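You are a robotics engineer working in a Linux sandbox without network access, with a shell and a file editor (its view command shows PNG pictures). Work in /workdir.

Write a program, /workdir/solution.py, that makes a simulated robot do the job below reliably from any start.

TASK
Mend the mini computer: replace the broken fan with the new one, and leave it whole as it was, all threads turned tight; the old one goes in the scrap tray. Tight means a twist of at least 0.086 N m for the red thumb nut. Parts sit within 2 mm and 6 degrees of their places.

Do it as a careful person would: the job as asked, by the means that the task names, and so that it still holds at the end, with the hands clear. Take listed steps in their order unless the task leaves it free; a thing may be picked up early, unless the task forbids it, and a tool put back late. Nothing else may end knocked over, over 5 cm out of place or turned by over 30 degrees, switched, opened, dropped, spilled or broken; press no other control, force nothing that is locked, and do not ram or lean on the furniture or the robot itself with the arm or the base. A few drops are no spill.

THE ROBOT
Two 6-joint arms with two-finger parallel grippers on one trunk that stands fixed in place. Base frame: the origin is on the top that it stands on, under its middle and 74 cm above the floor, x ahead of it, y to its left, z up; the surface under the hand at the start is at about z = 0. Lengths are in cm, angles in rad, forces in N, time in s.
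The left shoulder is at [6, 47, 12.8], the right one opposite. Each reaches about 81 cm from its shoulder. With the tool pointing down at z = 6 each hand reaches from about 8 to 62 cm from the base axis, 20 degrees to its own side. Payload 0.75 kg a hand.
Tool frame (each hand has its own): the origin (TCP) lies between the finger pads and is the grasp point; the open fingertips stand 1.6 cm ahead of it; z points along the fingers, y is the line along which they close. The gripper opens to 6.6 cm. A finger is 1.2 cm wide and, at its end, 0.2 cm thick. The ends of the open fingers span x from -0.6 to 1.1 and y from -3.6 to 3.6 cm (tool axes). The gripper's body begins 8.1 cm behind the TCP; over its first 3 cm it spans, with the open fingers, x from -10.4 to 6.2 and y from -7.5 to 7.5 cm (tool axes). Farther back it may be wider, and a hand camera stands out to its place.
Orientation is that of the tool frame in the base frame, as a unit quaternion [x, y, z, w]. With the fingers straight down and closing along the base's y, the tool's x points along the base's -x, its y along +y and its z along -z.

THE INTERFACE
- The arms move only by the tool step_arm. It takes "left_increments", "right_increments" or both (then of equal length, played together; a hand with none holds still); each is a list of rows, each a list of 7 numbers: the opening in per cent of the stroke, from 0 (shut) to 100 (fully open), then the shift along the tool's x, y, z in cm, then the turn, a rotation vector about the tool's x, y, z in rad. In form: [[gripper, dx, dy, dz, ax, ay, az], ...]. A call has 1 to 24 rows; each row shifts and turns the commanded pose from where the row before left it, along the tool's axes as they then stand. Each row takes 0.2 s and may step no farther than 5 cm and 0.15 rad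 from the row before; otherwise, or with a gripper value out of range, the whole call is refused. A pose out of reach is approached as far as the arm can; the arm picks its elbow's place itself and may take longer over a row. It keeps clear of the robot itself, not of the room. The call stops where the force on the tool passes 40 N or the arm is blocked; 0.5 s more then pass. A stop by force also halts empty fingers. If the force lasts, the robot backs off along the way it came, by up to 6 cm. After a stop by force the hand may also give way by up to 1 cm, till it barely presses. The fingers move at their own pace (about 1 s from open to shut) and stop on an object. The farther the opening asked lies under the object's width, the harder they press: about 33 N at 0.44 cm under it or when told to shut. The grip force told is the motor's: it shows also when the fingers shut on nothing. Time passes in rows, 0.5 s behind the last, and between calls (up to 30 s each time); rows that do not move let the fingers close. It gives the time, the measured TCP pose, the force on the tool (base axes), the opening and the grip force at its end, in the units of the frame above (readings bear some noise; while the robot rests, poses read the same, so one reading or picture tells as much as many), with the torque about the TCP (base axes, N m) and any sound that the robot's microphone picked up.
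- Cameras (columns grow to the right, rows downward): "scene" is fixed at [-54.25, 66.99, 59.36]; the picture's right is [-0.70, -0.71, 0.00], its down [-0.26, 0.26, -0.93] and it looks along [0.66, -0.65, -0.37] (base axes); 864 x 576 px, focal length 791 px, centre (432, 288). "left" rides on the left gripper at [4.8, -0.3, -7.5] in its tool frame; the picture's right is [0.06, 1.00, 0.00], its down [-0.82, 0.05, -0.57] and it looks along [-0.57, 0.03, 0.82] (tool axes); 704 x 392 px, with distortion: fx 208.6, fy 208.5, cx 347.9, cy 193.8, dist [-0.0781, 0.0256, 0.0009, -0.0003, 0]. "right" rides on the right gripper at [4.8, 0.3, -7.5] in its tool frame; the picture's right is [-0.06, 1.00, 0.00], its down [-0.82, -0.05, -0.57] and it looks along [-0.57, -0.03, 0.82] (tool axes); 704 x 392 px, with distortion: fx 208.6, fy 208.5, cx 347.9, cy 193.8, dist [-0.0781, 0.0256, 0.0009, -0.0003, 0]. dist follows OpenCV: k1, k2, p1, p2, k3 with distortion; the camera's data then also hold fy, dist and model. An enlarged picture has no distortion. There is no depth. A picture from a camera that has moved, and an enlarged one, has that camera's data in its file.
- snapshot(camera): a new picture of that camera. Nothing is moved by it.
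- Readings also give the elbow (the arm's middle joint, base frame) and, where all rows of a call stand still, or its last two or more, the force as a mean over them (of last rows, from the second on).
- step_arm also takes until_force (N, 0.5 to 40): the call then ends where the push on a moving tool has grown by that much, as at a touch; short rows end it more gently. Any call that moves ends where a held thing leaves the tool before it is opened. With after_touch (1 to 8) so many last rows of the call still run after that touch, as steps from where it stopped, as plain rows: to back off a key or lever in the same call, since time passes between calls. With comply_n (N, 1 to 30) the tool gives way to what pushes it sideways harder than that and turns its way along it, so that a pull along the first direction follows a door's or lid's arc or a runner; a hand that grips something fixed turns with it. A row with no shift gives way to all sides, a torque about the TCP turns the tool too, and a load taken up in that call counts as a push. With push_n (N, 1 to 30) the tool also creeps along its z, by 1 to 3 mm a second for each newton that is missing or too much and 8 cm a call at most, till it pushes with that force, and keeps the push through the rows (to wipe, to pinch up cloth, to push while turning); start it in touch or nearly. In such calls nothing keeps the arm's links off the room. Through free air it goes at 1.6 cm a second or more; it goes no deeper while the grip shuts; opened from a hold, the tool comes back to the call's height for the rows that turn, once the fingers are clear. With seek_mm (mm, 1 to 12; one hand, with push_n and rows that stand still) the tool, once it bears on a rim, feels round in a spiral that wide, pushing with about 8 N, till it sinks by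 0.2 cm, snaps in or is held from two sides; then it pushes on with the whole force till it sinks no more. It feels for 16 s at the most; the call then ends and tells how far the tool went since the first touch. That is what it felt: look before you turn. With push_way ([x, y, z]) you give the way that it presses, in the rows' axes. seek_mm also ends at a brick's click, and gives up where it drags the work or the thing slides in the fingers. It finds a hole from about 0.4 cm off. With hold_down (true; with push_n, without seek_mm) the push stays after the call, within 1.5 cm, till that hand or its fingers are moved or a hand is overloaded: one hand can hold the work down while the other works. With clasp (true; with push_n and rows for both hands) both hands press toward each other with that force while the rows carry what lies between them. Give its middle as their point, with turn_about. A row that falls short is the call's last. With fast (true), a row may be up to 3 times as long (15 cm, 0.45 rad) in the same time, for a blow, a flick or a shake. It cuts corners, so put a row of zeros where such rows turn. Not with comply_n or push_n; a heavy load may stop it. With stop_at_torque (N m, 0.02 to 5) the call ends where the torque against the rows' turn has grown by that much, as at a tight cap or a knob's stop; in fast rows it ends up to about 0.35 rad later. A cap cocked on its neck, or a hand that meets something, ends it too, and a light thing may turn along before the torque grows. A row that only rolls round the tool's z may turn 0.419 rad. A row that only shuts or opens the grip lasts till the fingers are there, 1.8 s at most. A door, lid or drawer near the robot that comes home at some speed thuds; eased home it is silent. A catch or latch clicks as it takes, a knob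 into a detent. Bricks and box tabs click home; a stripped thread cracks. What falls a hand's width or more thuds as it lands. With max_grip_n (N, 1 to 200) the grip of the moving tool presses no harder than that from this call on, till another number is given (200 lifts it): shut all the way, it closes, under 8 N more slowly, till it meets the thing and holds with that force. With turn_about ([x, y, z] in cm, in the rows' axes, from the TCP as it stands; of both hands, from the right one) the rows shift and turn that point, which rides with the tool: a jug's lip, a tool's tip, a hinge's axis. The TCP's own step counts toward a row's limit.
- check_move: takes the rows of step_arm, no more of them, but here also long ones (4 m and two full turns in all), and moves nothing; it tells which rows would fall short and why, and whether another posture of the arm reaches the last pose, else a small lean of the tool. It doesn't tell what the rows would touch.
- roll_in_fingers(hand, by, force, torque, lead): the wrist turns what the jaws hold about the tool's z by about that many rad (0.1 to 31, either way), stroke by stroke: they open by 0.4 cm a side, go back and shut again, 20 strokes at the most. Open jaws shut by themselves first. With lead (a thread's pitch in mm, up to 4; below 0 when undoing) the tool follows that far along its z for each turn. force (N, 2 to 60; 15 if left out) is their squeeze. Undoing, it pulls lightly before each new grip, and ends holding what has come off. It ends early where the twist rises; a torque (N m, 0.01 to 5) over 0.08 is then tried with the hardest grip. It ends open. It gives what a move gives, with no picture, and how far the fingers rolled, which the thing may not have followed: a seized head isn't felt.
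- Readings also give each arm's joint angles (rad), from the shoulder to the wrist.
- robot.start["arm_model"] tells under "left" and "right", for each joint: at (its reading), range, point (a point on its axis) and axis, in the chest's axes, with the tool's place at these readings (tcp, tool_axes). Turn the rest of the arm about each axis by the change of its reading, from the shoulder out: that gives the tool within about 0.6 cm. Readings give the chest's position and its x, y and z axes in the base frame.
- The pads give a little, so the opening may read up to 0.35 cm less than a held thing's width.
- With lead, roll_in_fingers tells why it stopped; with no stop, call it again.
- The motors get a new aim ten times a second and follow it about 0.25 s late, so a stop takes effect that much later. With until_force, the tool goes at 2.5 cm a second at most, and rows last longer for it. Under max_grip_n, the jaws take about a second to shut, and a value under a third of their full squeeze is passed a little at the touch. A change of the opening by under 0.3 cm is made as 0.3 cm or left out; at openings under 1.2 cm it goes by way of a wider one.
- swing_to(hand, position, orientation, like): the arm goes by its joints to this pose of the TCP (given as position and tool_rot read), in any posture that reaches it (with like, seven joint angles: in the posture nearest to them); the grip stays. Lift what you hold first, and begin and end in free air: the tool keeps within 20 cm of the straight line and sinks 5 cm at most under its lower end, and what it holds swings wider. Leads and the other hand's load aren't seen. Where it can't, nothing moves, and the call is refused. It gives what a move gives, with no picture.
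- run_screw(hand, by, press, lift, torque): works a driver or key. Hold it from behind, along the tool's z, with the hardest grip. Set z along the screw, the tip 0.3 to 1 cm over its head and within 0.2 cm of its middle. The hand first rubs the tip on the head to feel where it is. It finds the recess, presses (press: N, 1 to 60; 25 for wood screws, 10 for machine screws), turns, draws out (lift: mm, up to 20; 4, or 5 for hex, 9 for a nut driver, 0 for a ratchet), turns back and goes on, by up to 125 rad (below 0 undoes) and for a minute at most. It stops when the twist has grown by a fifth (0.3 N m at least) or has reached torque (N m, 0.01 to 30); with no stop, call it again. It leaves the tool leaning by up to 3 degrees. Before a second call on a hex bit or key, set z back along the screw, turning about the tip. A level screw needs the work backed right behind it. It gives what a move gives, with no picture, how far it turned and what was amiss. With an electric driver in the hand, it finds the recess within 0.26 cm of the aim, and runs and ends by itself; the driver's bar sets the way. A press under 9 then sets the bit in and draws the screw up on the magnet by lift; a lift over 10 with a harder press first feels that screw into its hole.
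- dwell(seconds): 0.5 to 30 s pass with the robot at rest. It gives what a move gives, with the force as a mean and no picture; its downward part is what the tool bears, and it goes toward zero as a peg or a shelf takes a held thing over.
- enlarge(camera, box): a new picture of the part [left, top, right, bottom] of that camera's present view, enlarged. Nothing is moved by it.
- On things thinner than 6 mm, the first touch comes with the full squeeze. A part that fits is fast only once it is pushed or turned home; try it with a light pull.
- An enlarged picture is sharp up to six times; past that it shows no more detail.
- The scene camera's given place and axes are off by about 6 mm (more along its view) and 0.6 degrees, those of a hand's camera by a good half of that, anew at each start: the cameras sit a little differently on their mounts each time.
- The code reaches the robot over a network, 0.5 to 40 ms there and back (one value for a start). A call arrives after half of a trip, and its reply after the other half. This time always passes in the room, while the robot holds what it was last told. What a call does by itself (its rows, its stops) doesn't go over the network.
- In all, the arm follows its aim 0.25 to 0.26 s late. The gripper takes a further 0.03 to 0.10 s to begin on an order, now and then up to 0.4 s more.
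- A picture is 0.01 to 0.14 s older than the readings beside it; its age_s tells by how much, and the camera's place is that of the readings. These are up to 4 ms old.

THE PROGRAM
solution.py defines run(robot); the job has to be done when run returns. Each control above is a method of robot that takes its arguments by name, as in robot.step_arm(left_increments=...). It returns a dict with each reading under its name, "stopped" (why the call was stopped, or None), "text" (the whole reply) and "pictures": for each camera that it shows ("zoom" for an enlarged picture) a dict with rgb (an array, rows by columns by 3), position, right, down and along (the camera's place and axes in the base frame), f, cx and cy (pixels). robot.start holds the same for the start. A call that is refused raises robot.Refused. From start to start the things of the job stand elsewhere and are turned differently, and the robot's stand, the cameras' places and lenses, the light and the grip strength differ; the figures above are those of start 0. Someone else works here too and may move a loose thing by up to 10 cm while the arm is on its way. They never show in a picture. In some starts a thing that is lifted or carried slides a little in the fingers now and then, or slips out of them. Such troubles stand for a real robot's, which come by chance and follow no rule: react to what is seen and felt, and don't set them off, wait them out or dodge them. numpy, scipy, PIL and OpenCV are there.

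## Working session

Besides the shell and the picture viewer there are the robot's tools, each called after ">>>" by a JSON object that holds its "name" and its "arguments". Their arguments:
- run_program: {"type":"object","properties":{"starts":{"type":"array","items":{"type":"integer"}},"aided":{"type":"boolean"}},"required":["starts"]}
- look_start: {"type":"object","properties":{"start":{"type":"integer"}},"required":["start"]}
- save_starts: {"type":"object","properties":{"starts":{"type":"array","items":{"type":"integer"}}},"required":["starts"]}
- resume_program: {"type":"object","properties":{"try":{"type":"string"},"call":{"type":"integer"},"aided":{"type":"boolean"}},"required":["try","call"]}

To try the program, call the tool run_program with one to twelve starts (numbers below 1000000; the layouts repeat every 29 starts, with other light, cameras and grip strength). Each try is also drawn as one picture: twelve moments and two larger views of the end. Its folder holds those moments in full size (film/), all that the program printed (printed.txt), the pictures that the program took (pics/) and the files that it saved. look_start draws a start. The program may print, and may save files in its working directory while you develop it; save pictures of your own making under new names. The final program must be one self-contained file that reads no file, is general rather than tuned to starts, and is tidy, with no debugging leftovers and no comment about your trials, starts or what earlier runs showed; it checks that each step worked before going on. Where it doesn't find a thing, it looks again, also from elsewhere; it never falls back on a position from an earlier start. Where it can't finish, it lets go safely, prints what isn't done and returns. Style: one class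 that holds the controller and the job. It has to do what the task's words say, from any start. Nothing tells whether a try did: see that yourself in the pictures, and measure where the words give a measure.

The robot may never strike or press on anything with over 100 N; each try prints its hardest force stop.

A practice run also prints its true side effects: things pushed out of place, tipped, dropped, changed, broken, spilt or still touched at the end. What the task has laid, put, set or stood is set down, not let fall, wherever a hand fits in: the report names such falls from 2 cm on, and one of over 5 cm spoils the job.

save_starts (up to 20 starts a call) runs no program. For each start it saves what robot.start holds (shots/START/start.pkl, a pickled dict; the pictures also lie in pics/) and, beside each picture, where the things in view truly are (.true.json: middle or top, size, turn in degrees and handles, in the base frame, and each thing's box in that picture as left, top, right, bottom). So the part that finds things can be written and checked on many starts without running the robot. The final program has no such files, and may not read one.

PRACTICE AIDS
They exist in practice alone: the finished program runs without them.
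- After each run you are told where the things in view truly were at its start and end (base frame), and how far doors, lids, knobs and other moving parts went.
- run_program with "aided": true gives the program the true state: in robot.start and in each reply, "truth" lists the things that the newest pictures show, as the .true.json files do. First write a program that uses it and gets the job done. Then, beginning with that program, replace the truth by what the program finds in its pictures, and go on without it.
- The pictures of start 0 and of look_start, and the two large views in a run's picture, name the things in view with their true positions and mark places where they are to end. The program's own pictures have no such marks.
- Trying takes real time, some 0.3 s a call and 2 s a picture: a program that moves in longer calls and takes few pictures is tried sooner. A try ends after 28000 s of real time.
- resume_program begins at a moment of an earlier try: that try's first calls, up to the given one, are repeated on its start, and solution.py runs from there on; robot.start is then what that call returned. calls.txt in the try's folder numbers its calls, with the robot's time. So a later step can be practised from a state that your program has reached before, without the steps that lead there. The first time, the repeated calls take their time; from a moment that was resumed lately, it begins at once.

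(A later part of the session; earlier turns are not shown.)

```bash
cd /workdir && sed -n 420,545p dev/job.py; cat dev/geo.py
```

```text
    def fit_plate(self, plate):
        arm, seat = self.worker, self.seat(plate)
        if plate.place is None:
            self.fetch(arm, plate)
            self.put_on(plate)
        else:
            self.take_plate(plate, max((grip_on(plate, yaw, plate.binding) for yaw in QUARTERS),
                                       key=lambda grip: self.comfort(arm, self.pc @ plate.place @ grip)))
        if not self.slide(plate, seat[2, 3], 32) and apply(plate.place, STUDS)[:, 2].min() > STUD_TOP - 0.15:
            plate.place = None
            raise RuntimeError(f'the {plate.name} does not go down the studs')
        self.relax(arm)
        self.let_go(arm)
        self.rise(arm, 11)
        self.see_plate(arm, plate)
        off = apply(plate.place, STUDS) - apply(seat, STUDS)
        if np.abs(off).max() > 0.14:
            plate.binding = STUDS[off[:, 2].argmax()] if np.ptp(off[:, 2]) > 0.1 else plate.binding
            raise RuntimeError(f'the {plate.name} is not home')
        plate.place = seat

    def screw_on(self, nut):
        arm = self.worker
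        if nut.place is None:
            self.fetch(arm, nut)
            self.put_on(nut)
            self.relax(arm)
            self.let_go(arm)
        self.approach_nut(nut)
        try:
            self.run_down(nut)
        except RuntimeError as trouble:       # as when the nut meets its seat in the middle of a stroke
            print('Trouble:', trouble)
            if nut.place is None or self.lost:
                raise
            self.approach_nut(nut)
        self.tighten(nut)

    def withdraw(self):
        for arm in self.arms:
            self.park(arm)

    # ------------------------------------------------------------ the job
    def free_hands(self):
        """Stop all pushing, let go of what sits on the studs, note what has slipped out, and rise."""
        for arm in (self.worker, self.helper):
            if arm is self.helper:
                self.let_up()
            if arm.parked:
                continue
            thing = arm.held
            self.relax(arm)
            if thing is None or thing.place is not None:
                self.let_go(arm)
            elif not self.holds(arm, thing, arm.hold):
                thing.pose, thing.astray = flat(self.tool(arm) @ arm.hold), True
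                self.let_go(arm)
            self.rise(arm, CLEAR)

    def regain(self):
        """After a step went wrong: free the hands, look for what has been moved or dropped, and put on
        the table what has come to rest on or against the computer."""
        self.free_hands()
        if self.lost:
            self.find_computer()
        for thing in self.things:
            if thing.astray:
                self.find(self.arm_for(thing.pose, self.worker), thing)
        for arm in self.arms:
            if arm.held is not None:
                self.set_down(arm, shared=arm is self.helper or arm.held is self.old_fan)
        fallen = [thing for thing in self.things if thing.pose is not None and thing is not self.tray
                  and apply(thing.pose, thing.solid)[:, 2].max() > 2.8]
        for thing in sorted(fallen, key=lambda thing: -thing.pose[2, 3]):
            arm = self.arm_for(thing.pose, self.worker)
            self.pick_up(arm, thing)
            self.set_down(arm, shared=arm is self.helper)

    def attempt(self, step, things):
        """Do a step, trying again from wherever a failed try has left things.  Tells whether it is done."""
        for tries in range(TRIES):
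            try:
                if tries:
                    self.regain()
                step(*things)
                return True
            except (RuntimeError, self.robot.Refused) as trouble:
                print('Trouble:', trouble)
                fail(self, trouble)  #D
        return False

    def give_up(self):
        """Set down what the hands hold and take them away."""
        with suppress(RuntimeError, self.robot.Refused):
            self.free_hands()
        for arm in self.arms:
            with suppress(RuntimeError, self.robot.Refused):
                if arm.held is not None:
                    self.set_down(arm, shared=arm is self.helper)
                self.park(arm)

    def mend(self):
        first, second = self.nuts
        steps = [('find the things', self.survey),
                 ('undo the first nut', self.take_off, first),
                 ('undo the second nut', self.take_off, second),
                 ('take off the guard', self.take_off, self.guard),
                 ('take off the filter', self.take_off, self.filter),
                 ('scrap the broken fan', self.scrap, self.old_fan),
                 ('fit the new fan', self.fit_plate, self.new_fan),
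                 ('fit the filter', self.fit_plate, self.filter),
                 ('fit the guard', self.fit_plate, self.guard),
                 ('screw on the first nut', self.screw_on, first),
                 ('screw on the second nut', self.screw_on, second),
                 ('withdraw the hands', self.withdraw)]
        for done, (_, step, *things) in enumerate(steps):
            if not begin(self, done, steps[done][0]): continue  #D
            if not self.attempt(step, things):
                self.give_up()
                print('Not done:', '; '.join(name for name, *_ in steps[done:]))
                return
        print('The computer is mended.')


def run(robot):
    Mender(robot).mend()
"""Replace the fan of the mini computer.

The nuts, the guard and the filter come off the two studs and are stood on the table, the broken fan
goes into the scrap tray, and the stack is built up again on the new fan.  Things are found and
measured by fitting their outlines to the edges in a picture.  The joints are soft and their readings
are off, so each arm first gauges itself against the computer, and fine moves are steered by sight.

Lengths are in cm, angles in rad.  A pose is a 4 x 4 matrix.  A thing's own frame has its origin
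in the middle of its underside.
"""
from contextlib import suppress
from itertools import product, takewhile
from types import SimpleNamespace

import cv2
import numpy as np
from scipy.optimize import least_squares
from scipy.spatial.transform import Rotation


# ---------------------------------------------------------------- poses

def pose(shift=(0, 0, 0), turn=(0, 0, 0)):
    """Pose from a position and a rotation vector."""
    T = np.eye(4)
    T[:3, :3] = Rotation.from_rotvec(turn).as_matrix()
    T[:3, 3] = shift
    return T


def level(x, y, z, yaw=0.0):
    return pose((x, y, z), (0, 0, yaw))


def inv(T):
    out = np.eye(4)
    out[:3, :3] = T[:3, :3].T
    out[:3, 3] = -T[:3, :3].T @ T[:3, 3]
    return out


def apply(T, points):
    return np.asarray(points, float) @ T[:3, :3].T + T[:3, 3]


def turn_of(T):
    return Rotation.from_matrix(T[:3, :3]).as_rotvec()


def yaw_of(T):
    return np.arctan2(T[1, 0], T[0, 0])


def tilt_of(T):
    return np.arccos(np.clip(T[2, 2], -1, 1))


def twist(T):
    """Position and rotation vector of a pose, as six numbers."""
    return np.r_[T[:3, 3], turn_of(T)]


def nudge(T, step):
    return T @ pose(step[:3], step[3:])


def wrap(angle, period=2 * np.pi):
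    return (angle + period / 2) % period - period / 2


def flat(T, z=0.0):
    """The level pose at that height which lies nearest to T."""
    return level(T[0, 3], T[1, 3], z, yaw_of(T))


def righted(T, height):
    """The level pose that shares with T the point at that height on its axis."""
    return level(*apply(T, (0, 0, height)), yaw_of(T)) @ level(0, 0, -height)


def facing(T, yaw, period):
    """Of the poses that look the same as T, the one whose yaw is nearest to that one."""
    off = yaw_of(T) - yaw
    return T @ level(0, 0, 0, wrap(off, period) - off) if period else T


DOWN = pose(turn=(0, np.pi, 0))       # fingers down, camera looking along +x


# ---------------------------------------------------------------- kinematics

JOINTS = [0, 1, 3, 4, 5, 6]           # the readings that belong to real joints
STIFFNESS = np.array([43, 265, 227, 78, 37, 10.4])     # of the joints, N m per rad
SHOULDER_SPARE = 11.0                 # what the shoulder's motor gives beyond the arm's weight, N m


def forward(arm, q):
    """Tool pose and Jacobian at the joint angles q."""
    R, t, axes, points = np.eye(3), np.zeros(3), [], []
    turns = Rotation.from_rotvec(arm.axes * (q - arm.zero)[:, None]).as_matrix()
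    for axis, point, turn in zip(arm.axes, arm.points, turns):
        axes.append(R @ axis)
        points.append(R @ point + t)
        t = t + R @ (point - turn @ point)
        R = R @ turn
    T = np.eye(4)
    T[:3, :3], T[:3, 3] = R, t
    T = T @ arm.tool
    return T, np.vstack([np.cross(axes, T[:3, 3] - np.array(points)).T, np.transpose(axes)])


def inverse(arm, goal, q):
    """Joint angles near q that give the tool pose, or None."""
    q = np.array(q, float)
    for _ in range(60):
        T, jacobian = forward(arm, q)
        miss = np.r_[goal[:3, 3] - T[:3, 3], turn_of(goal @ inv(T))]
        if np.abs(miss).max() < 1e-6:
            return q
        step = np.linalg.lstsq(jacobian, miss, rcond=None)[0]
        q += step * min(1.0, 0.3 / np.abs(step).max())
    return None


def give(arm, q, point):
    """How far the joints, and a point on the tool, give way to one newton that pushes it upward."""
    T, jacobian = forward(arm, q)
    lever = jacobian[2] + np.cross(jacobian[3:].T, point - T[:3, 3])[:, 2]
    turns = lever / 100 / STIFFNESS
    return turns, lever @ turns


# ---------------------------------------------------------------- outlines and solids
# An outline is an array of edge points: position, tangent and the normal of the face that must
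# be turned to the camera for the point to show.

UP = (0, 0, 1)


def line(a, b, n, face=UP):
    a, b = np.array(a, float), np.array(b, float)
    along = (np.arange(n) + 0.5) / n
    return np.c_[a + np.outer(along, b - a), np.tile(np.r_[(b - a) / np.linalg.norm(b - a), face], (n, 1))]


def ring(x, y, z, radius, n, side=0):
    """A level circle; side is 1 for the foot of an outer wall and -1 for that of an inner wall."""
    a = (np.arange(n) + 0.5) / n * 2 * np.pi
    c, s, o = np.cos(a), np.sin(a), np.zeros(n)
    return np.c_[x + radius * c, y + radius * s, o + z, -s, c, o, side * c, side * s, o + (side == 0)]


def rectangle(half_x, half_y, z, corner, n):
    return np.vstack([side for s in (1, -1) for side in (
        line((s * half_x, corner - half_y, z), (s * half_x, half_y - corner, z), n),
        line((corner - half_x, s * half_y, z), (half_x - corner, s * half_y, z), n))])


def moved(T, outline):
    R = T[:3, :3].T
    return np.c_[apply(T, outline[:, :3]), outline[:, 3:6] @ R, outline[:, 6:] @ R]


def fourfold(*outlines):
    return np.vstack([moved(level(0, 0, 0, k * np.pi / 2), o) for k in range(4) for o in outlines])


def block(half_x, half_y, low, high):
    return np.array([(x, y, z) for x in (-half_x, half_x) for y in (-half_y, half_y) for z in (low, high)])


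def drum(x, y, radius, low, high):
    return np.vstack([ring(x, y, z, radius, 16)[:, :3] for z in (low, high)])


def room(points, blocks):
    """Each point's distance from the nearest of the blocks, given as (pose, corner points); negative inside."""
    gaps = []
    for frame, solid in blocks:
        local = apply(inv(frame), points)
        beyond = np.maximum(solid.min(0) - local, local - solid.max(0))
        gaps.append(np.linalg.norm(np.maximum(beyond, 0), axis=-1) + np.minimum(beyond.max(-1), 0))
    return np.min(gaps, 0)


# ---------------------------------------------------------------- the hand

TIP = 1.6                             # fingertips ahead of the TCP
TIP_NEAR, TIP_FAR, TIP_THICK = 0.871, -0.132, 0.155
PAD = (TIP_NEAR + TIP_FAR) / 2        # the pads' middle, along the tool's x
PITCHES = (-0.87, 0.65)               # how far the hand can lean over the table: on its camera, on its bracket


def finger_outline(width):
    parts = []
    for s in (1, -1):
        near, far = np.array([TIP_NEAR, s * width / 2, TIP]), np.array([TIP_FAR, s * width / 2, TIP])
        back = near + (0, s * TIP_THICK, 0)
        up_back, up_far = np.array([0.182, s * 0.509, -1]), np.array([-0.349, s * 0.098, -1])
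        face = (1, 0, -1)
        parts += [line(0.9 * near + 0.1 * far, 0.1 * near + 0.9 * far, 20, face),
                  line(back + 0.08 * up_back, back + 0.9 * up_back, 20, face),
                  line(far + 0.1 * up_far, far + 2.0 * up_far, 20, face)]
    return np.vstack(parts)


def finger_solids(width):
    """Corner points of convex solids that cover what the fingers hide from the hand camera."""
    solids = []
    for s in (1, -1):
        y = width / 2
        tip = [(TIP_NEAR, y, TIP), (TIP_FAR, y, TIP), (TIP_NEAR, y + TIP_THICK, TIP),
               (1.8, y + 2.7, -3.4), (-2.6, y + 0.6, -5.4), (1.9, y + 0.5, -4.0)]
        root = [(2.85, y + 0.5, -4.2), (2.85, y + 3.6, -4.2), (-2.6, y + 0.6, -5.4),
                (2.0, y + 6.0, -6.0), (2.0, y + 0.5, -7.0)]
        solids += [np.array(tip) * (1, s, 1), np.array(root) * (1, s, 1)]
    return solids


def hand_solids(opening):
    """Blocks that cover the hand: the fingers in slices, their rail, the camera, a bracket, the wrist."""
    spans = [(max(TIP_FAR - 0.35 * back, -2.6), min(TIP_NEAR + 0.18 * back, 2.6),
              min(opening / 2 + TIP_THICK + 0.51 * back, 7.5), TIP - back, TIP - back + 0.5)
             for back in np.arange(0.5, 10.1, 0.5)]
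    spans += [(-2.6, 2.6, 7.5, -11.1, -7.7), (2.6, 6.2, 1.3, -9.5, -6.8),
              (-11.3, -2.6, 2.2, -13.5, -9.3), (-3.8, 3.8, 3.8, -22.0, -11.1)]
    return [block((near - far) / 2, half, low, high) + ((near + far) / 2, 0, 0)
            for far, near, half, low, high in spans]


def hand_points(opening):
    """Points spread through the hand, at most 1.5 cm apart."""
    grids = [np.meshgrid(*(np.linspace(low, high, int((high - low) / 1.5) + 2)
                           for low, high in zip(solid.min(0), solid.max(0)))) for solid in hand_solids(opening)]
    return np.vstack([np.reshape(grid, (3, -1)).T for grid in grids])


def pressing(point, bearing, roll, back):
    """Pose of the tool that leans on a point along a bearing (back = 0) or is on its way there (up to 1)."""
    return (level(0, 0, 8 * back) @ level(*point, bearing) @ pose(turn=(0, -1.08 - 0.17 * back, 0))
            @ DOWN @ level(0, 0, 0, roll) @ pose((-TIP_NEAR, 0, -TIP - 9 * back)))


# ---------------------------------------------------------------- pictures

def project(pic, points):
    """Pixels of points that are given in the camera's frame."""
    u = points[..., :2] / np.maximum(points[..., 2:], 0.05)
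    if pic.get('dist') is not None:
        k1, k2, p1, p2, k3 = pic['dist']
        x, y = u[..., 0], u[..., 1]
        r2 = np.minimum(x * x + y * y, 6.0)
        s = 1 + r2 * (k1 + r2 * (k2 + r2 * k3))
        u = np.stack([x * s + 2 * p1 * x * y + p2 * (r2 + 2 * x * x),
                      y * s + 2 * p2 * x * y + p1 * (r2 + 2 * y * y)], -1)
    return u * (pic['f'], pic.get('fy', pic['f'])) + (pic['cx'] - 0.5, pic['cy'] - 0.5)


def view_of(pic, camera, solids=()):
    """A picture made ready for edge finding; solids (camera frame) hide what lies behind them."""
    rgb = np.asarray(pic['rgb'])
    view = SimpleNamespace(pic=pic, camera=camera, rgb=rgb, free=np.ones(rgb.shape[:2], np.uint8))
    view.smooth = cv2.GaussianBlur(np.sqrt(rgb.astype(np.float32) * 255 + 255), (0, 0), 0.8)
    view.free[:3] = view.free[-3:] = view.free[:, :3] = view.free[:, -3:] = 0
    return hiding(view, solids)


def hiding(view, solids):
    """The same view with more solids (camera frame) masked out."""
    free = view.free.copy()
    for solid in solids:
        hull = cv2.convexHull(np.clip(project(view.pic, solid), -20000, 20000).round().astype(np.int32))
        cv2.fillConvexPoly(free, hull, 0)
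        cv2.polylines(free, [hull], True, 0, 7)
    return SimpleNamespace(**{**vars(view), 'free': free})


def showing(view, outline, T):
    """The points of an outline that the view shows, with the thing at T in the camera's frame."""
    seen = moved(T, outline)
    u = project(view.pic, seen[:, :3]).round().astype(int)
    h, w = view.free.shape
    ok = (seen[:, 2] > 1) & (u >= 0).all(1) & (u[:, 0] < w) & (u[:, 1] < h)
    ok &= (seen[:, :3] * seen[:, 6:]).sum(1) < -0.06 * np.linalg.norm(seen[:, :3], axis=1)
    ok[ok] = view.free[u[ok, 1], u[ok, 0]] > 0
    return outline[ok]


def nearest_edges(view, outline, T, reach):
    """Search across each outline point for a picture edge: its pixel, the normal, and if found."""
    u = project(view.pic, apply(T, outline[:, :3]))
    along = project(view.pic, apply(T, outline[:, :3] + 0.01 * outline[:, 3:6])) - u
    along /= np.linalg.norm(along, axis=1, keepdims=True) + 1e-12
    normal = np.c_[along[:, 1], -along[:, 0]]
    steps = np.arange(-reach - 1, reach + 1.01, 0.5)
    grid = (u[:, None, None] + steps[None, :, None, None] * normal[:, None, None]
            + np.array([-1.5, 0, 1.5])[None, None, :, None] * along[:, None, None])
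    grid = grid.astype(np.float32).reshape(len(u), -1, 2)
    strip = cv2.remap(view.smooth, grid[..., 0], grid[..., 1], cv2.INTER_LINEAR, borderMode=cv2.BORDER_REPLICATE)
    strip = strip.reshape(len(u), len(steps), 3, 3).mean(2)
    slope = np.linalg.norm(strip[:, 2:] - strip[:, :-2], axis=2)
    steps, inner = steps[1:-1], slope[:, 1:-1]
    peaks = (inner >= slope[:, 2:]) & (inner > slope[:, :-2]) & (inner > 2.0)
    merit = peaks * np.sqrt(inner) * np.exp(-0.5 * (steps[1:-1] / (0.7 * reach)) ** 2)
    k, i = merit.argmax(1) + 1, np.arange(len(u))
    a, b, c = slope[i, k - 1], slope[i, k], slope[i, k + 1]
    offset = steps[k] + 0.25 * np.clip((a - c) / np.minimum(a - 2 * b + c, -1e-9), -1, 1)
    return u + offset[:, None] * normal, normal, merit.max(1) > 0


def fit(view, outline, start, spread, reaches=(6, 4, 3, 2, 2)):
    """Fit a thing's pose (camera frame) to the picture's edges.

    spread tells how far the pose may lie from start, along and about the thing's own axes.
    Gives the pose and the share of the visible outline that lies on edges.
    """
    T, prior = start, np.diag(1 / np.square(spread))
    for reach in reaches:
        seen = showing(view, outline, T)
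        if len(seen) < 12:
            return T, 0.0
        points = seen[:, :3]
        edge, normal, found = nearest_edges(view, seen, T, reach)
        for _ in range(3):
            u = project(view.pic, apply(T, points))
            miss = ((edge - u) * normal).sum(1)
            slopes = np.stack([((project(view.pic, apply(nudge(T, d), points)) - u) * normal).sum(1)
                               for d in np.eye(6) * 1e-4], 1) * 1e4
            weight = found / (1 + (miss / (0.25 * reach)) ** 2) / (0.5 * reach) ** 2
            T = nudge(T, np.linalg.solve(slopes.T @ (slopes * weight[:, None]) + prior,
                                         slopes.T @ (weight * miss) - prior @ twist(inv(start) @ T)))
    return T, float(np.mean(found & (np.abs(miss) < 0.8)))


def from_above(view, frame, half, cell):
    """The picture laid out on a square of the xy plane of frame, and which cells it shows."""
    g = np.arange(-half, half + cell / 2, cell)
    x, y = np.meshgrid(g, g)
    points = apply(inv(view.camera) @ frame, np.stack([x, y, 0 * x], -1))
    u = project(view.pic, points).astype(np.float32)
    blur = 0.4 * cell * view.pic['f'] / max(np.median(points[..., 2]), 5.0)
    smooth = cv2.GaussianBlur(view.smooth, (0, 0), blur) if blur > 0.8 else view.smooth
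    shown = cv2.remap(view.free, u[..., 0], u[..., 1], cv2.INTER_NEAREST) * (points[..., 2] > 1)
    return cv2.remap(smooth, u[..., 0], u[..., 1], cv2.INTER_LINEAR, borderMode=cv2.BORDER_REPLICATE), shown


def tinted(image, hue):
    """Which pixels of a smoothed picture are strongly coloured in that hue (degrees)."""
    hsv = cv2.cvtColor(np.square(image / 256), cv2.COLOR_RGB2HSV)
    return (np.abs(wrap(hsv[..., 0] - hue, 360)) < 18) & (hsv[..., 1] > 0.4)


def matches(view, model, frame, reach, yaws, cell, count, apart):
    """Places on the plane of frame where the model's top edges lie on picture edges, as (pose, score)."""
    outline = model.parts[0][0]
    top = outline[(outline[:, 2] > model.height - 0.2) & (outline[:, 8] > 0.5)]
    size = int(np.ceil(np.hypot(top[:, 0], top[:, 1]).max() / cell)) + 1
    steps = int(np.ceil(reach / cell))
    image, shown = from_above(view, frame @ level(0, 0, model.height), (size + steps) * cell, cell)
    gx, gy = (cv2.Sobel(image, cv2.CV_32F, *d, scale=1 / 8) for d in ((1, 0), (0, 1)))
    gain = shown / ((gx * gx + gy * gy).sum(2) + 9.0)
    field = np.dstack([(gx * gx - gy * gy).sum(2) * gain, 2 * (gx * gy).sum(2) * gain]).astype(np.float32)
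    field = cv2.GaussianBlur(field, (0, 0), 0.7)
    scores = []
    for yaw in yaws:
        turned = moved(level(0, 0, 0, yaw), top)
        col, row = (turned[:, :2] / cell + size).round().astype(int).T
        tx, ty = turned[:, 3], turned[:, 4]
        stencil = np.zeros((2 * size + 1, 2 * size + 1, 2), np.float32)
        np.add.at(stencil, (row, col), np.c_[ty * ty - tx * tx, -2 * tx * ty] / len(top))
        scores.append(cv2.matchTemplate(field, stencil, cv2.TM_CCORR))
    best, which = np.max(scores, 0), np.argmax(scores, 0)
    if model.hue is not None:
        share = cv2.blur((tinted(image, model.hue) * shown).astype(np.float32), (int(1.5 * size),) * 2)
        best *= np.minimum(share[size:-size, size:-size] / 0.15, 1)
    found = []
    for _ in range(count):
        row, col = np.unravel_index(best.argmax(), best.shape)
        if best[row, col] < 0.1:
            break
        place = level((col - steps) * cell, (row - steps) * cell, 0, yaws[which[row, col]])
        found.append((frame @ place, best[row, col]))
        cv2.circle(best, (int(col), int(row)), int(apart / cell), 0, -1)
    return found


def best_of(fits, enough=1.0):
    """The best of some (pose, share of edges), or the first whose share is more than enough."""
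    best = (None, 0.0)
    for found in fits:
        if found[1] > best[1]:
            best = found
        if best[1] > enough:
            break
    return best


def track(view, model, T, spread, reaches=(8, 5, 3, 2, 2), parts=None):
    """Fit a model, or only its first parts, starting from the pose T (camera frame)."""
    middle = level(0, 0, model.height)
    outline = np.vstack([showing(hiding(view, [apply(T, s) for s in solids]), part, T)
                         for part, solids in model.parts[:parts]])
    T, share = fit(view, moved(inv(middle), outline), T @ middle, spread, reaches)
    return T @ inv(middle), share


def locate(view, model, guess, reach, doubt):
    """Search a view for a model near a guess (base frame); doubt is that of the camera's tilt.

    Gives the best pose (camera frame) and its share of edges.
    """
    spread = (0.5, 0.5, 0.2 + 15 * doubt, doubt, doubt, 0.1)
    yaws = np.arange(-2, 3) * 0.06 if model.period else [0.0]
    rises = sorted(np.arange(-4, 5) * 0.45, key=abs)[:1 + 2 * int(1 + 45 * doubt)]
    rough = (track(view, model, inv(view.camera) @ place, spread, (8, 6, 4, 3, 2), 1) for rise in rises
             for place, _ in matches(view, model, guess @ level(0, 0, rise), reach, yaws, model.cell, 2, 0.6))
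    return best_of((track(view, model, T, spread) for T, share in rough if share > 0.4), 0.8)


def leaning_fits(view, plate, point, reach):
    """Fits of a plate that may lean any way at any height near a point of the table, the likeliest first."""
    planes = (pose((*point, height), (tilt * np.cos(way), tilt * np.sin(way), 0)) @ level(0, 0, -plate.height)
              for height, tilt in product(np.arange(1, 10, 2), np.arange(0, 1.3, 0.25))
              for way in np.linspace(0, 2 * np.pi, int(1 + 20 * np.sin(tilt)), endpoint=False))
    found = [match for plane in planes if apply(inv(plane) @ view.camera, (0, 0, 0))[2] > 8
             for match in matches(view, plate, plane, reach, np.arange(12) * np.pi / 24, 0.15, 2, 1.5)]
    for place, _ in sorted(found, key=lambda match: -match[1])[:150]:
        T = inv(view.camera) @ place
        for reaches in ((12, 9, 6, 4), (6, 4, 3, 2, 2)):
            T, share = track(view, plate, T, (0.5, 0.5, 1.5, 0.3, 0.3, 0.2), reaches)
        yield view.camera @ T, share
```

```bash
cd /workdir && cat dev/things.py; cat dev/off.py; cat dev/p13.py; cat dev/mk.py
```

```text
# ---------------------------------------------------------------- the things
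# A model has parts, each an outline with the solids that can hide it; the first part is the one
# searched for, on a grid of that cell size.  period is the turn after which it looks the same.

HALF = 2.5                            # half the side of the fans, the filter and the guard
STUDS = np.array([(-2.0, -2.0, 0.0), (2.0, 2.0, 0.0)])
CASE_TOP, SINK_TOP, STUD_TOP = 3.97, 5.2, 8.8
NUT_RADIUS, NUT_HEIGHT = 0.8, 1.1
THREAD = 0.42                         # how far a nut rises before it is free
TIGHT = 0.086                         # the least twist of a tight nut, N m
TRAY_FLOOR = 0.4
CASE_WEIGHT = 11.0                    # N
FRONTWARD = -1.73                     # the case looks the same from both ends: the yaw nearer to this is taken
LIGHT, HARDEST = 15, 200              # limits of the grip; the hardest limits nothing


def plate_outline(height, opening):
    return np.vstack([fourfold(line((HALF, -2.1, height), (HALF, 2.1, height), 30), ring(2, 2, height, 0.22, 16)),
                      ring(0, 0, height, opening, 100)])


def side_outline(face, height, half, *edges):
    """The outline of a thing that lies on its side: both its faces and the edges between them."""
    return np.vstack([moved(level(0, 0, half, turn), edge) for turn in (0, np.pi)
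                      for edge in (moved(pose((-height / 2, 0, 0), (0, np.pi / 2, 0)), face), *edges)])


CASE = rectangle(7.975, 6.47, CASE_TOP, 0.5, 55)
CASE_SOLID, STACK_SOLID = block(8, 6.5, 0, CASE_TOP), block(2.7, 2.7, 0, STUD_TOP)
STUD_SOLIDS = [block(NUT_RADIUS, NUT_RADIUS, 0, STUD_TOP) + stud for stud in STUDS]
SINK = np.vstack([moved(level(x, 0, 0), edge) for x in np.linspace(-2.53, 2.53, 15) for s in (1, -1) for edge in (
    line((s * 0.083, -1.5, SINK_TOP), (s * 0.083, 1.5, SINK_TOP), 4),
    line((-0.05, s * 2.6, SINK_TOP), (0.05, s * 2.6, SINK_TOP), 2, (0, -s, 0)),
    line((-0.18, s * 2.59, 4.28), (0.18, s * 2.59, 4.28), 2, (0, s, 0)))])
GUARD = np.vstack([plate_outline(0.5, 2.18)] + [ring(0, 0, 0.33, r + s, n) for s in (-0.09, 0.09)
                                                for r, n in ((0.6, 16), (1.145, 28), (1.69, 40))])
FILTER = plate_outline(0.6, 2.285)
FAN_FRAME = plate_outline(1.5, 2.28)
FAN = np.vstack([FAN_FRAME, ring(0, 0, 1.47, 0.905, 48), ring(0, 0, 1.47, 0.2, 12)])
FAN_SIDE = side_outline(FAN_FRAME, 1.5, HALF, line((0.75, -2.1, HALF), (0.75, 2.1, HALF), 30),
                        line((-0.6, HALF, 2.3), (0.6, HALF, 2.3), 12))
STRUTS = fourfold(*(line((0.25, y, 1.5), (2.1, y, 1.5), 10) for y in (-0.12, 0.12)))
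BLADES = np.vstack([moved(level(0, 0, 0, k * 2 * np.pi / 7), line((1.15, -0.17, 1.33), (2.0, 0.085, 1.33), 12))
                    for k in range(7)])
NUT = np.vstack([ring(0, 0, NUT_HEIGHT - 0.02, 0.78, 48), ring(0, 0, NUT_HEIGHT - 0.02, 0.225, 16),
                 ring(0, 0, 0.02, 0.78, 40, side=1)])
NUT_SIDE = side_outline(NUT, NUT_HEIGHT, NUT_RADIUS, line((-0.45, 0.78, 0), (0.45, 0.78, 0), 10))
TRAY = rectangle(5.45, 6.45, 2.75, 1.2, 40)
QUARTERS, TWELFTHS = np.arange(4) * np.pi / 2, np.arange(12) * np.pi / 6


def studs_above(height):
    return [drum(x, y, 0.22, min(height, STUD_TOP), STUD_TOP) for x, y, _ in STUDS]


def make_thing(name, outline, solid, period, hue=None, cell=0.06, bite=0.0, yaws=QUARTERS, stud=None):
    """A thing is the model of itself upright: the fingers take it from those yaws, their tips bite below its
    top.  faces holds such a model for each way in which it rests, with that model's frame in its own.

    pose is where it lies loose, place where it sits in the computer's frame, and astray that it has to be
    looked for.  missed lists the tool poses that did not get hold of it.  A plate is taken to bind on one
    stud, till it shows otherwise.
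    """
    upright = dict(parts=[(outline, [])], solid=solid, height=solid[:, 2].max(), frame=np.eye(4), period=period,
                   hue=hue, cell=cell, bite=bite, yaws=yaws)
    return SimpleNamespace(**upright, faces=[SimpleNamespace(**upright)], name=name, stud=stud, binding=STUDS[0],
                           pose=None, place=None, astray=False, missed=[])


def with_faces(thing, side, underside, **changes):
    """Let a thing rest on its sides as well, and upside down if that differs; the outlines are of those."""
    def add(frame, outline, **differences):
        solid = apply(inv(frame), thing.solid)
        differences.update(parts=[(outline, [])], solid=solid, height=solid[:, 2].max(), frame=frame)
        thing.faces.append(SimpleNamespace(**{**vars(thing.faces[0]), **differences}))
    for yaw in thing.yaws:
        add(level(0, 0, thing.height / 2, yaw) @ pose((-thing.solid[:, 0].max(), 0, 0), (0, np.pi / 2, 0)), side,
            period=np.pi, yaws=QUARTERS, **changes)
    if underside is not None:
        add(level(0, 0, thing.height) @ DOWN, underside)
    return thing


def make_plate(name, outline, height, bite, hue=None):
    return make_thing(name, outline, block(HALF, HALF, 0, height), np.pi / 2, hue, bite=bite)


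def make_fan(name, hue=None, underside=None):
    return with_faces(make_plate(name, FAN, 1.5, 1.1, hue), FAN_SIDE, underside, bite=2.2, hue=None)


def make_nut(stud):
    nut = make_thing('thumb nut', NUT, drum(0, 0, NUT_RADIUS, 0, NUT_HEIGHT), 0.0, 0, 0.05, 0.72, TWELFTHS, stud)
    return with_faces(nut, NUT_SIDE, NUT, bite=1.2)


def face_of(thing):
    """The face on which a loose thing rests, or nearly so."""
    return min(thing.faces, key=lambda face: tilt_of(thing.pose @ face.frame))


def grip_on(face, yaw, near=(0, 0, 0), pitch=0.0):
    """The tool's pose in the frame of a thing that it takes, with the pads toward the point near."""
    ahead = 0.8 * np.dot((np.cos(yaw), np.sin(yaw), 0), near)
    tips = face.frame @ level(0, 0, face.height - face.bite, yaw) @ pose((ahead, 0, 0), (0, pitch, 0))
    return tips @ DOWN @ pose((-PAD, 0, -TIP))


def span(thing, hold):
    """The width between the fingers of a thing that has that pose in the tool's frame."""
    return np.ptp(thing.solid[:, np.abs(hold[1, :3]).argmax()]).round(1)


def askew(hold):
    """Whether a thing is held otherwise than square from its top."""
    return tilt_of(hold @ DOWN) > 0.2


def landing(thing, hold):
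    """The most nearly upright way to put a held thing down, as far as the hand can be pitched over the table.
    Gives a cost, the thing's pose as it is let go and the pose into which it then tips, both on a spot."""
    ways = []
    for face in thing.faces:
        up, rest = (hold @ face.frame)[:3, 2], inv(face.frame)
        pitch = np.arctan2(up[0], -up[2])
        tip = np.clip(pitch, *PITCHES) - pitch
        topples = abs(up[1]) > 0.25 or abs(tip) > 0.8 * np.arctan2(face.solid[:, 0].max(), face.height / 2)
        tipped = pose(turn=tip * (rest @ inv(hold))[:3, 1]) @ rest
        ways.append((9 * topples + tilt_of(rest) + 0.5 * abs(tip) + 0.1 * abs(pitch),
                     level(0, 0, -apply(tipped, thing.solid)[:, 2].min()) @ tipped, rest))
    return min(ways, key=lambda way: way[0])


def holes_of(thing):
    """Where the studs pass through a thing, in its own frame."""
    return STUDS if thing.stud is None else np.zeros((1, 3))
# offline helpers
import pickle,sys,os
exec(open('/workdir/dev/geo.py').read()); exec(open('/workdir/dev/things.py').read())
np.set_printoptions(precision=3,suppress=True,linewidth=200)
def load(run):
    out={}
    for v in pickle.load(open(f'/workdir/runs/{run}/views.pkl','rb')):
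        pic=dict(v['pic'],rgb=cv2.imdecode(v['png'],1))
        w=view_of(pic,v['camera']); w.free=cv2.imdecode(v['free'],0)
        for k in v:
            if k not in('pic','png','free','camera'): setattr(w,k,v[k])
        out[v['tag']]=w
    return out
def overlay(view,items,name=None,s=2):
    im=cv2.resize(view.rgb[...,::-1].copy(),None,fx=s,fy=s,interpolation=cv2.INTER_CUBIC)
    for o,T in items:
        for u in project(view.pic,apply(T,showing(view,o,T)[:,:3])): cv2.circle(im,tuple(np.round((u*s+(s-1)/2)*16).astype(int)),14,(0,255,0),-1,cv2.LINE_AA,4)
    if name: cv2.imwrite(name,im)
    return im
def rect(view,T,z,half,cell,c=(0,0)):
    g=np.arange(-half,half+cell/2,cell); x,y=np.meshgrid(g+c[0],-g+c[1])
    u=project(view.pic,apply(T,np.stack([x,y,0*x+z],-1))).astype(np.float32)
    return cv2.remap(view.rgb[...,::-1].copy(),u[...,0],u[...,1],cv2.INTER_CUBIC)
def grid(ims,cols,name,w=None):
    if w: ims=[cv2.resize(i,(w,int(w*i.shape[0]/i.shape[1])),interpolation=cv2.INTER_AREA) for i in ims]
    H=max(i.shape[0] for i in ims); W=max(i.shape[1] for i in ims)
    out=np.zeros((H*((len(ims)+cols-1)//cols),W*cols,3),np.uint8)
    for k,i in enumerate(ims): out[k//cols*H:k//cols*H+i.shape[0],k%cols*W:k%cols*W+i.shape[1]]=i
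    cv2.imwrite(name,out)
def shape_fit(model,theta,views,Ts,reaches=(4,3,2,2),sig=None,hide=None,fixT=False):
    """model(theta)->outline (fixed point count). joint fit of theta and poses"""
    theta=np.array(theta,float); t0=theta.copy(); n=len(theta); Ts=list(Ts)
    sig=np.full(n,.3) if sig is None else np.array(sig)
    for reach in reaches:
        o=model(theta); data=[]
        for v,T in zip(views,Ts):
            w=hide(v,T) if hide else v
            oo=np.c_[o[:,:9]]; s=showing(w,oo,T)
            idx=np.nonzero((oo[:,None,:6]==s[None,:,:6]).all(2).any(1))[0]
            e,nn,f=nearest_edges(w,o[idx],T,reach); data.append((idx[f],e[f],nn[f]))
        def res(x):
            o=model(x[:n]); out=[(x[:n]-t0)/sig*.3]
            for k,(v,T,(idx,e,nn)) in enumerate(zip(views,Ts,data)):
                Tk=T if fixT else nudge(T,x[n+6*k:n+6*k+6])
                out.append(((e-project(v.pic,apply(Tk,o[idx,:3])))*nn).sum(1))
            return np.concatenate(out)
        r=least_squares(res,np.r_[theta,np.zeros(0 if fixT else 6*len(Ts))],loss='cauchy',f_scale=.3*reach,x_scale='jac')
        theta=r.x[:n]
        if not fixT: Ts=[nudge(T,r.x[n+6*k:n+6*k+6]) for k,T in enumerate(Ts)]
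    print('theta',theta,'median px',np.median(np.abs(r.fun[n:])).round(2))
    return theta,Ts
def raw(run): return {v['tag']:v for v in pickle.load(open(f'/workdir/runs/{run}/views.pkl','rb'))}
def one(v):
    pic=dict(v['pic'],rgb=cv2.imdecode(v['png'],1)); w=view_of(pic,v['camera']); w.free=cv2.imdecode(v['free'],0)
    for k in v:
        if k not in('pic','png','free','camera'): setattr(w,k,v[k])
    return w
import re,glob,numpy as np
for f in sorted(glob.glob('/workdir/runs/0[345]*/log.txt')):
    t=open(f).read()
    if '===== 6' not in t or f.split('/')[3]<'039': continue
    a,b=t.split('===== 6')[:2]; b=b.split('===== 7')[0]
    P=lambda s:[(int(k),float(sh),np.array(x.split(),float),float(y.split()[0])) for k,sh,x,y in re.findall(r'^ pc (\d+) ([\d.]+) \[(.*?)\] \[(.*?)\]',s,re.M)]
    pa,pb=P(a),P(b)
    if not pa or len(pb)<2: continue
    y=np.radians(pb[0][3]); R=np.array([[np.cos(y),np.sin(y)],[-np.sin(y),np.cos(y)]])
    sh=re.findall(r'shut \S+ \S+ \[(.*?)\]',b)
    print(f.split('/')[3],pb[0][0],pb[0][1],'jump',(R@(pb[0][2]-pa[-1][2])[:2]*10).round(1),'next',(R@(pb[1][2]-pb[0][2])[:2]*10).round(1),'hold',sh[-1].split()[0],'dips',b.count('dipped'),'trk',b.count('tracking'))
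"""usage: [UNTIL=k] [MAXFAIL=n] [EXP=x.py] mk.py [run checkpoint] | mk.py final  -> solution.py"""
import sys,base64,zlib,pickle,os
src=''.join(open('/workdir/dev/'+p+'.py').read() for p in('geo','things','ctl','see','job'))
if sys.argv[1:]==['final']:
    src=''.join(l for l in src.splitlines(True) if not l.rstrip().endswith('#D'))
else:
    state=None
    if len(sys.argv)>1:
        ck=pickle.load(open(f'/workdir/runs/{sys.argv[1]}/ck.pkl','rb'))
        if len(sys.argv)==2: print({k:v[0] for k,v in ck.items()}); sys.exit()
        n,blob=ck[sys.argv[2]]; state=(n,base64.b64encode(zlib.compress(blob)).decode()); print('resume at call',n)
    E=os.environ.get
    src+=f"\nSTATE={state!r}\nUNTIL={E('UNTIL',99)}\nMAXFAIL={E('MAXFAIL',4)}\n"+open('/workdir/dev/harness.py').read()
    if E('EXP'): src+=open('/workdir/dev/'+E('EXP')).read()
compile(src,'solution.py','exec')
open('/workdir/solution.py','w').write(src)
```

```bash
cd /workdir && python3 dev/p13.py; cat dev/vv.py; cat dev/pv.py; ls runs/052_start225 | head; ls runs/052_start225/pics | wc -l; cat runs/052_start225/printed.txt
```

```text
039_start30 192 0.96 jump [-0.2 -1. ] next [0.6 0.6] hold -12.1 dips 2 trk 0
039_start34 148 0.98 jump [-0.1 -0.2] next [-0.   0.1] hold -12.2 dips 1 trk 0
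039_start35 139 0.98 jump [-0.3 -0.2] next [-0.4  0.8] hold -12.3 dips 1 trk 0
039_start36 173 0.85 jump [ 1.7 -2.4] next [-2.6  2.7] hold -11.2 dips 1 trk 0
039_start39 148 0.95 jump [-0.6 -0.1] next [-0.2  0.4] hold -12.7 dips 1 trk 0
039_start40 152 0.98 jump [-0.5  0.5] next [-0.1 -0. ] hold -13. dips 1 trk 0
039_start41 141 1.0 jump [ 1.3 -0.4] next [ 0.3 -0. ] hold 20.4 dips 2 trk 1
039_start44 143 0.85 jump [-9.7  0.2] next [10.3 -0.2] hold -12.1 dips 1 trk 2
039_start45 192 0.98 jump [-0.5  0.1] next [ 0.1 -0.1] hold -11.5 dips 1 trk 0
039_start46 149 0.97 jump [-0.7  0.4] next [ 0.2 -0.3] hold -11.7 dips 1 trk 0
039_start53 153 0.98 jump [-0.   0.8] next [ 0.1 -0.1] hold -11.7 dips 1 trk 0
039_start56 142 0.95 jump [-0.2  0.3] next [0.2 0.2] hold -11.9 dips 1 trk 0
042_start122 146 0.97 jump [-0.6  0.5] next [ 0.2 -0.5] hold -13. dips 1 trk 0
042_start151 153 0.96 jump [-0.8 -0.5] next [ 1.2 -0.6] hold -12.5 dips 1 trk 0
042_start33 143 0.9 jump [-0.7  1.2] next [ 7.4 -0.4] hold -12.2 dips 1 trk 1
042_start37 161 0.96 jump [-0.4  0. ] next [-0.1  0.2] hold -12.9 dips 1 trk 0
042_start48 150 0.96 jump [-0.1  0. ] next [-0.1  0.2] hold -12.4 dips 1 trk 0
042_start57 144 0.99 jump [-0.1  0.7] next [0.4 0.1] hold -12.1 dips 1 trk 0
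042_start63 163 0.93 jump [-0.6 -1.2] next [-0.   0.6] hold -11.4 dips 1 trk 0
042_start64 143 1.0 jump [-0.1  0.3] next [ 0.4 -0. ] hold 18.7 dips 1 trk 0
042_start66 159 0.98 jump [-0.6  0.2] next [-0.1 -0.2] hold -12.8 dips 1 trk 0
042_start69 148 0.93 jump [ 0.8 -0.1] next [0.  0.5] hold -12.8 dips 1 trk 0
042_start93 162 0.98 jump [ 0.1 -0.1] next [ 0.6 -0.4] hold -12.2 dips 1 trk 0
042_start98 176 0.97 jump [-0.7  0.8] next [-0.   0.1] hold -12.3 dips 1 trk 0
048_start1 206 0.99 jump [-0.1  0.3] next [-0.  -0.2] hold -11.7 dips 1 trk 0
048_start12 146 0.67 jump [-2.7  1.3] next [ 2.1 -1.1] hold -11.9 dips 1 trk 2
048_start21 191 0.95 jump [-1.3 -1.9] next [2.8 2.9] hold -12.3 dips 1 trk 0
048_start25 154 0.98 jump [ 0.2 -0.4] next [-0.1 -0.1] hold -11.7 dips 1 trk 0
048_start26 158 0.97 jump [ 8.9 -0.5] next [0. 0.] hold -12.2 dips 1 trk 1
048_start5 177 0.92 jump [-0.  -0.7] next [-0.6 -0.2] hold -11.4 dips 1 trk 0
048_start9 210 0.99 jump [-0.1  1.3] next [0.2 0.4] hold -12.2 dips 1 trk 0
051_start0 222 0.99 jump [ 0.4 -0.4] next [0.4 0.2] hold -11.9 dips 1 trk 0
051_start12 171 0.99 jump [-0.7 -1.4] next [ 0.6 -0. ] hold -12. dips 1 trk 0
051_start14 167 0.95 jump [-0.1  0. ] next [0.2 0.7] hold -11.3 dips 1 trk 0
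051_start19 179 0.99 jump [-0.6 -0. ] next [-0.4 -0.3] hold -11.1 dips 1 trk 0
051_start2 184 0.93 jump [ 0.8 -0.2] next [-0.4  0.1] hold -12.1 dips 1 trk 0
051_start21 206 0.9 jump [ 2.8 -2.6] next [ 0.3 -0.1] hold -11.7 dips 2 trk 2
051_start22 200 0.98 jump [ 0.2 -1.2] next [-0.1  0.4] hold -12.3 dips 1 trk 0
051_start23 178 0.97 jump [-0.3  2.6] next [ 0.3 -0.5] hold -13.1 dips 1 trk 0
051_start3 271 0.9 jump [ 0.6 -0.7] next [-0.3  0.6] hold -12.2 dips 1 trk 0
051_start5 169 0.97 jump [ 0.3 -1.7] next [-0.7  0.8] hold -11.6 dips 1 trk 0
051_start6 174 0.97 jump [-0.1 -0.3] next [-0.4 -0.5] hold -13.4 dips 1 trk 0
# usage: vv.py cols width run:idx ...
exec(open('/workdir/dev/off.py').read())
ims=[];C={}
for a in sys.argv[3:]:
    r,k=a.split(':')
    if r not in C: C[r]={v['tag']:v for v in pickle.load(open(f'/workdir/runs/{r}/views.pkl','rb'))}
    v=C[r][k]; pic=dict(v['pic'],rgb=cv2.imdecode(v['png'],1)); w=view_of(pic,v['camera']); w.free=cv2.imdecode(v['free'],0)
    im=overlay(w,v.get('items',[]) if os.environ.get('O') else []); im=cv2.convertScaleAbs(im,alpha=1.35); cv2.putText(im,a[4:],(8,40),0,1.3,(0,255,255),2); ims.append(im)
grid(ims,int(sys.argv[1]),'/workdir/m1.png',int(sys.argv[2]))
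# usage: pv.py cols width run:call:before:after ...  (pictures of a run without the harness)
exec(open('/workdir/dev/off.py').read())
import glob
ims=[]
for a in sys.argv[3:]:
    r,c,b,n=a.split(':'); fs=sorted(glob.glob(f'/workdir/runs/{r}/pics/*.png'),key=lambda f:int(os.path.basename(f).split('_')[0]))
    i=[int(os.path.basename(f).split('_')[0])>=int(c) for f in fs].index(True)
    for f in fs[i-int(b):i+int(n)]:
        im=cv2.convertScaleAbs(cv2.resize(cv2.imread(f),(704,392)),alpha=1.4); cv2.putText(im,r[9:]+' '+os.path.basename(f)[:-4],(8,40),0,1.2,(0,255,255),2); ims.append(im)
grid(ims,int(sys.argv[1]),'/workdir/m1.png',int(sys.argv[2]))
calls.txt
film
film.png
pics
printed.txt
solution.py
440
Trouble: the new fan does not go onto the studs
Trouble: the left arm stopped: out of reach
Trouble: the left arm stopped: stopped in row 5 (left hand): the held thing left the tool; the commanded pose is now the measured one
Thumb nut tightened to about 0.17 N m.
Thumb nut tightened to about 0.18 N m.
The computer is mended.
```

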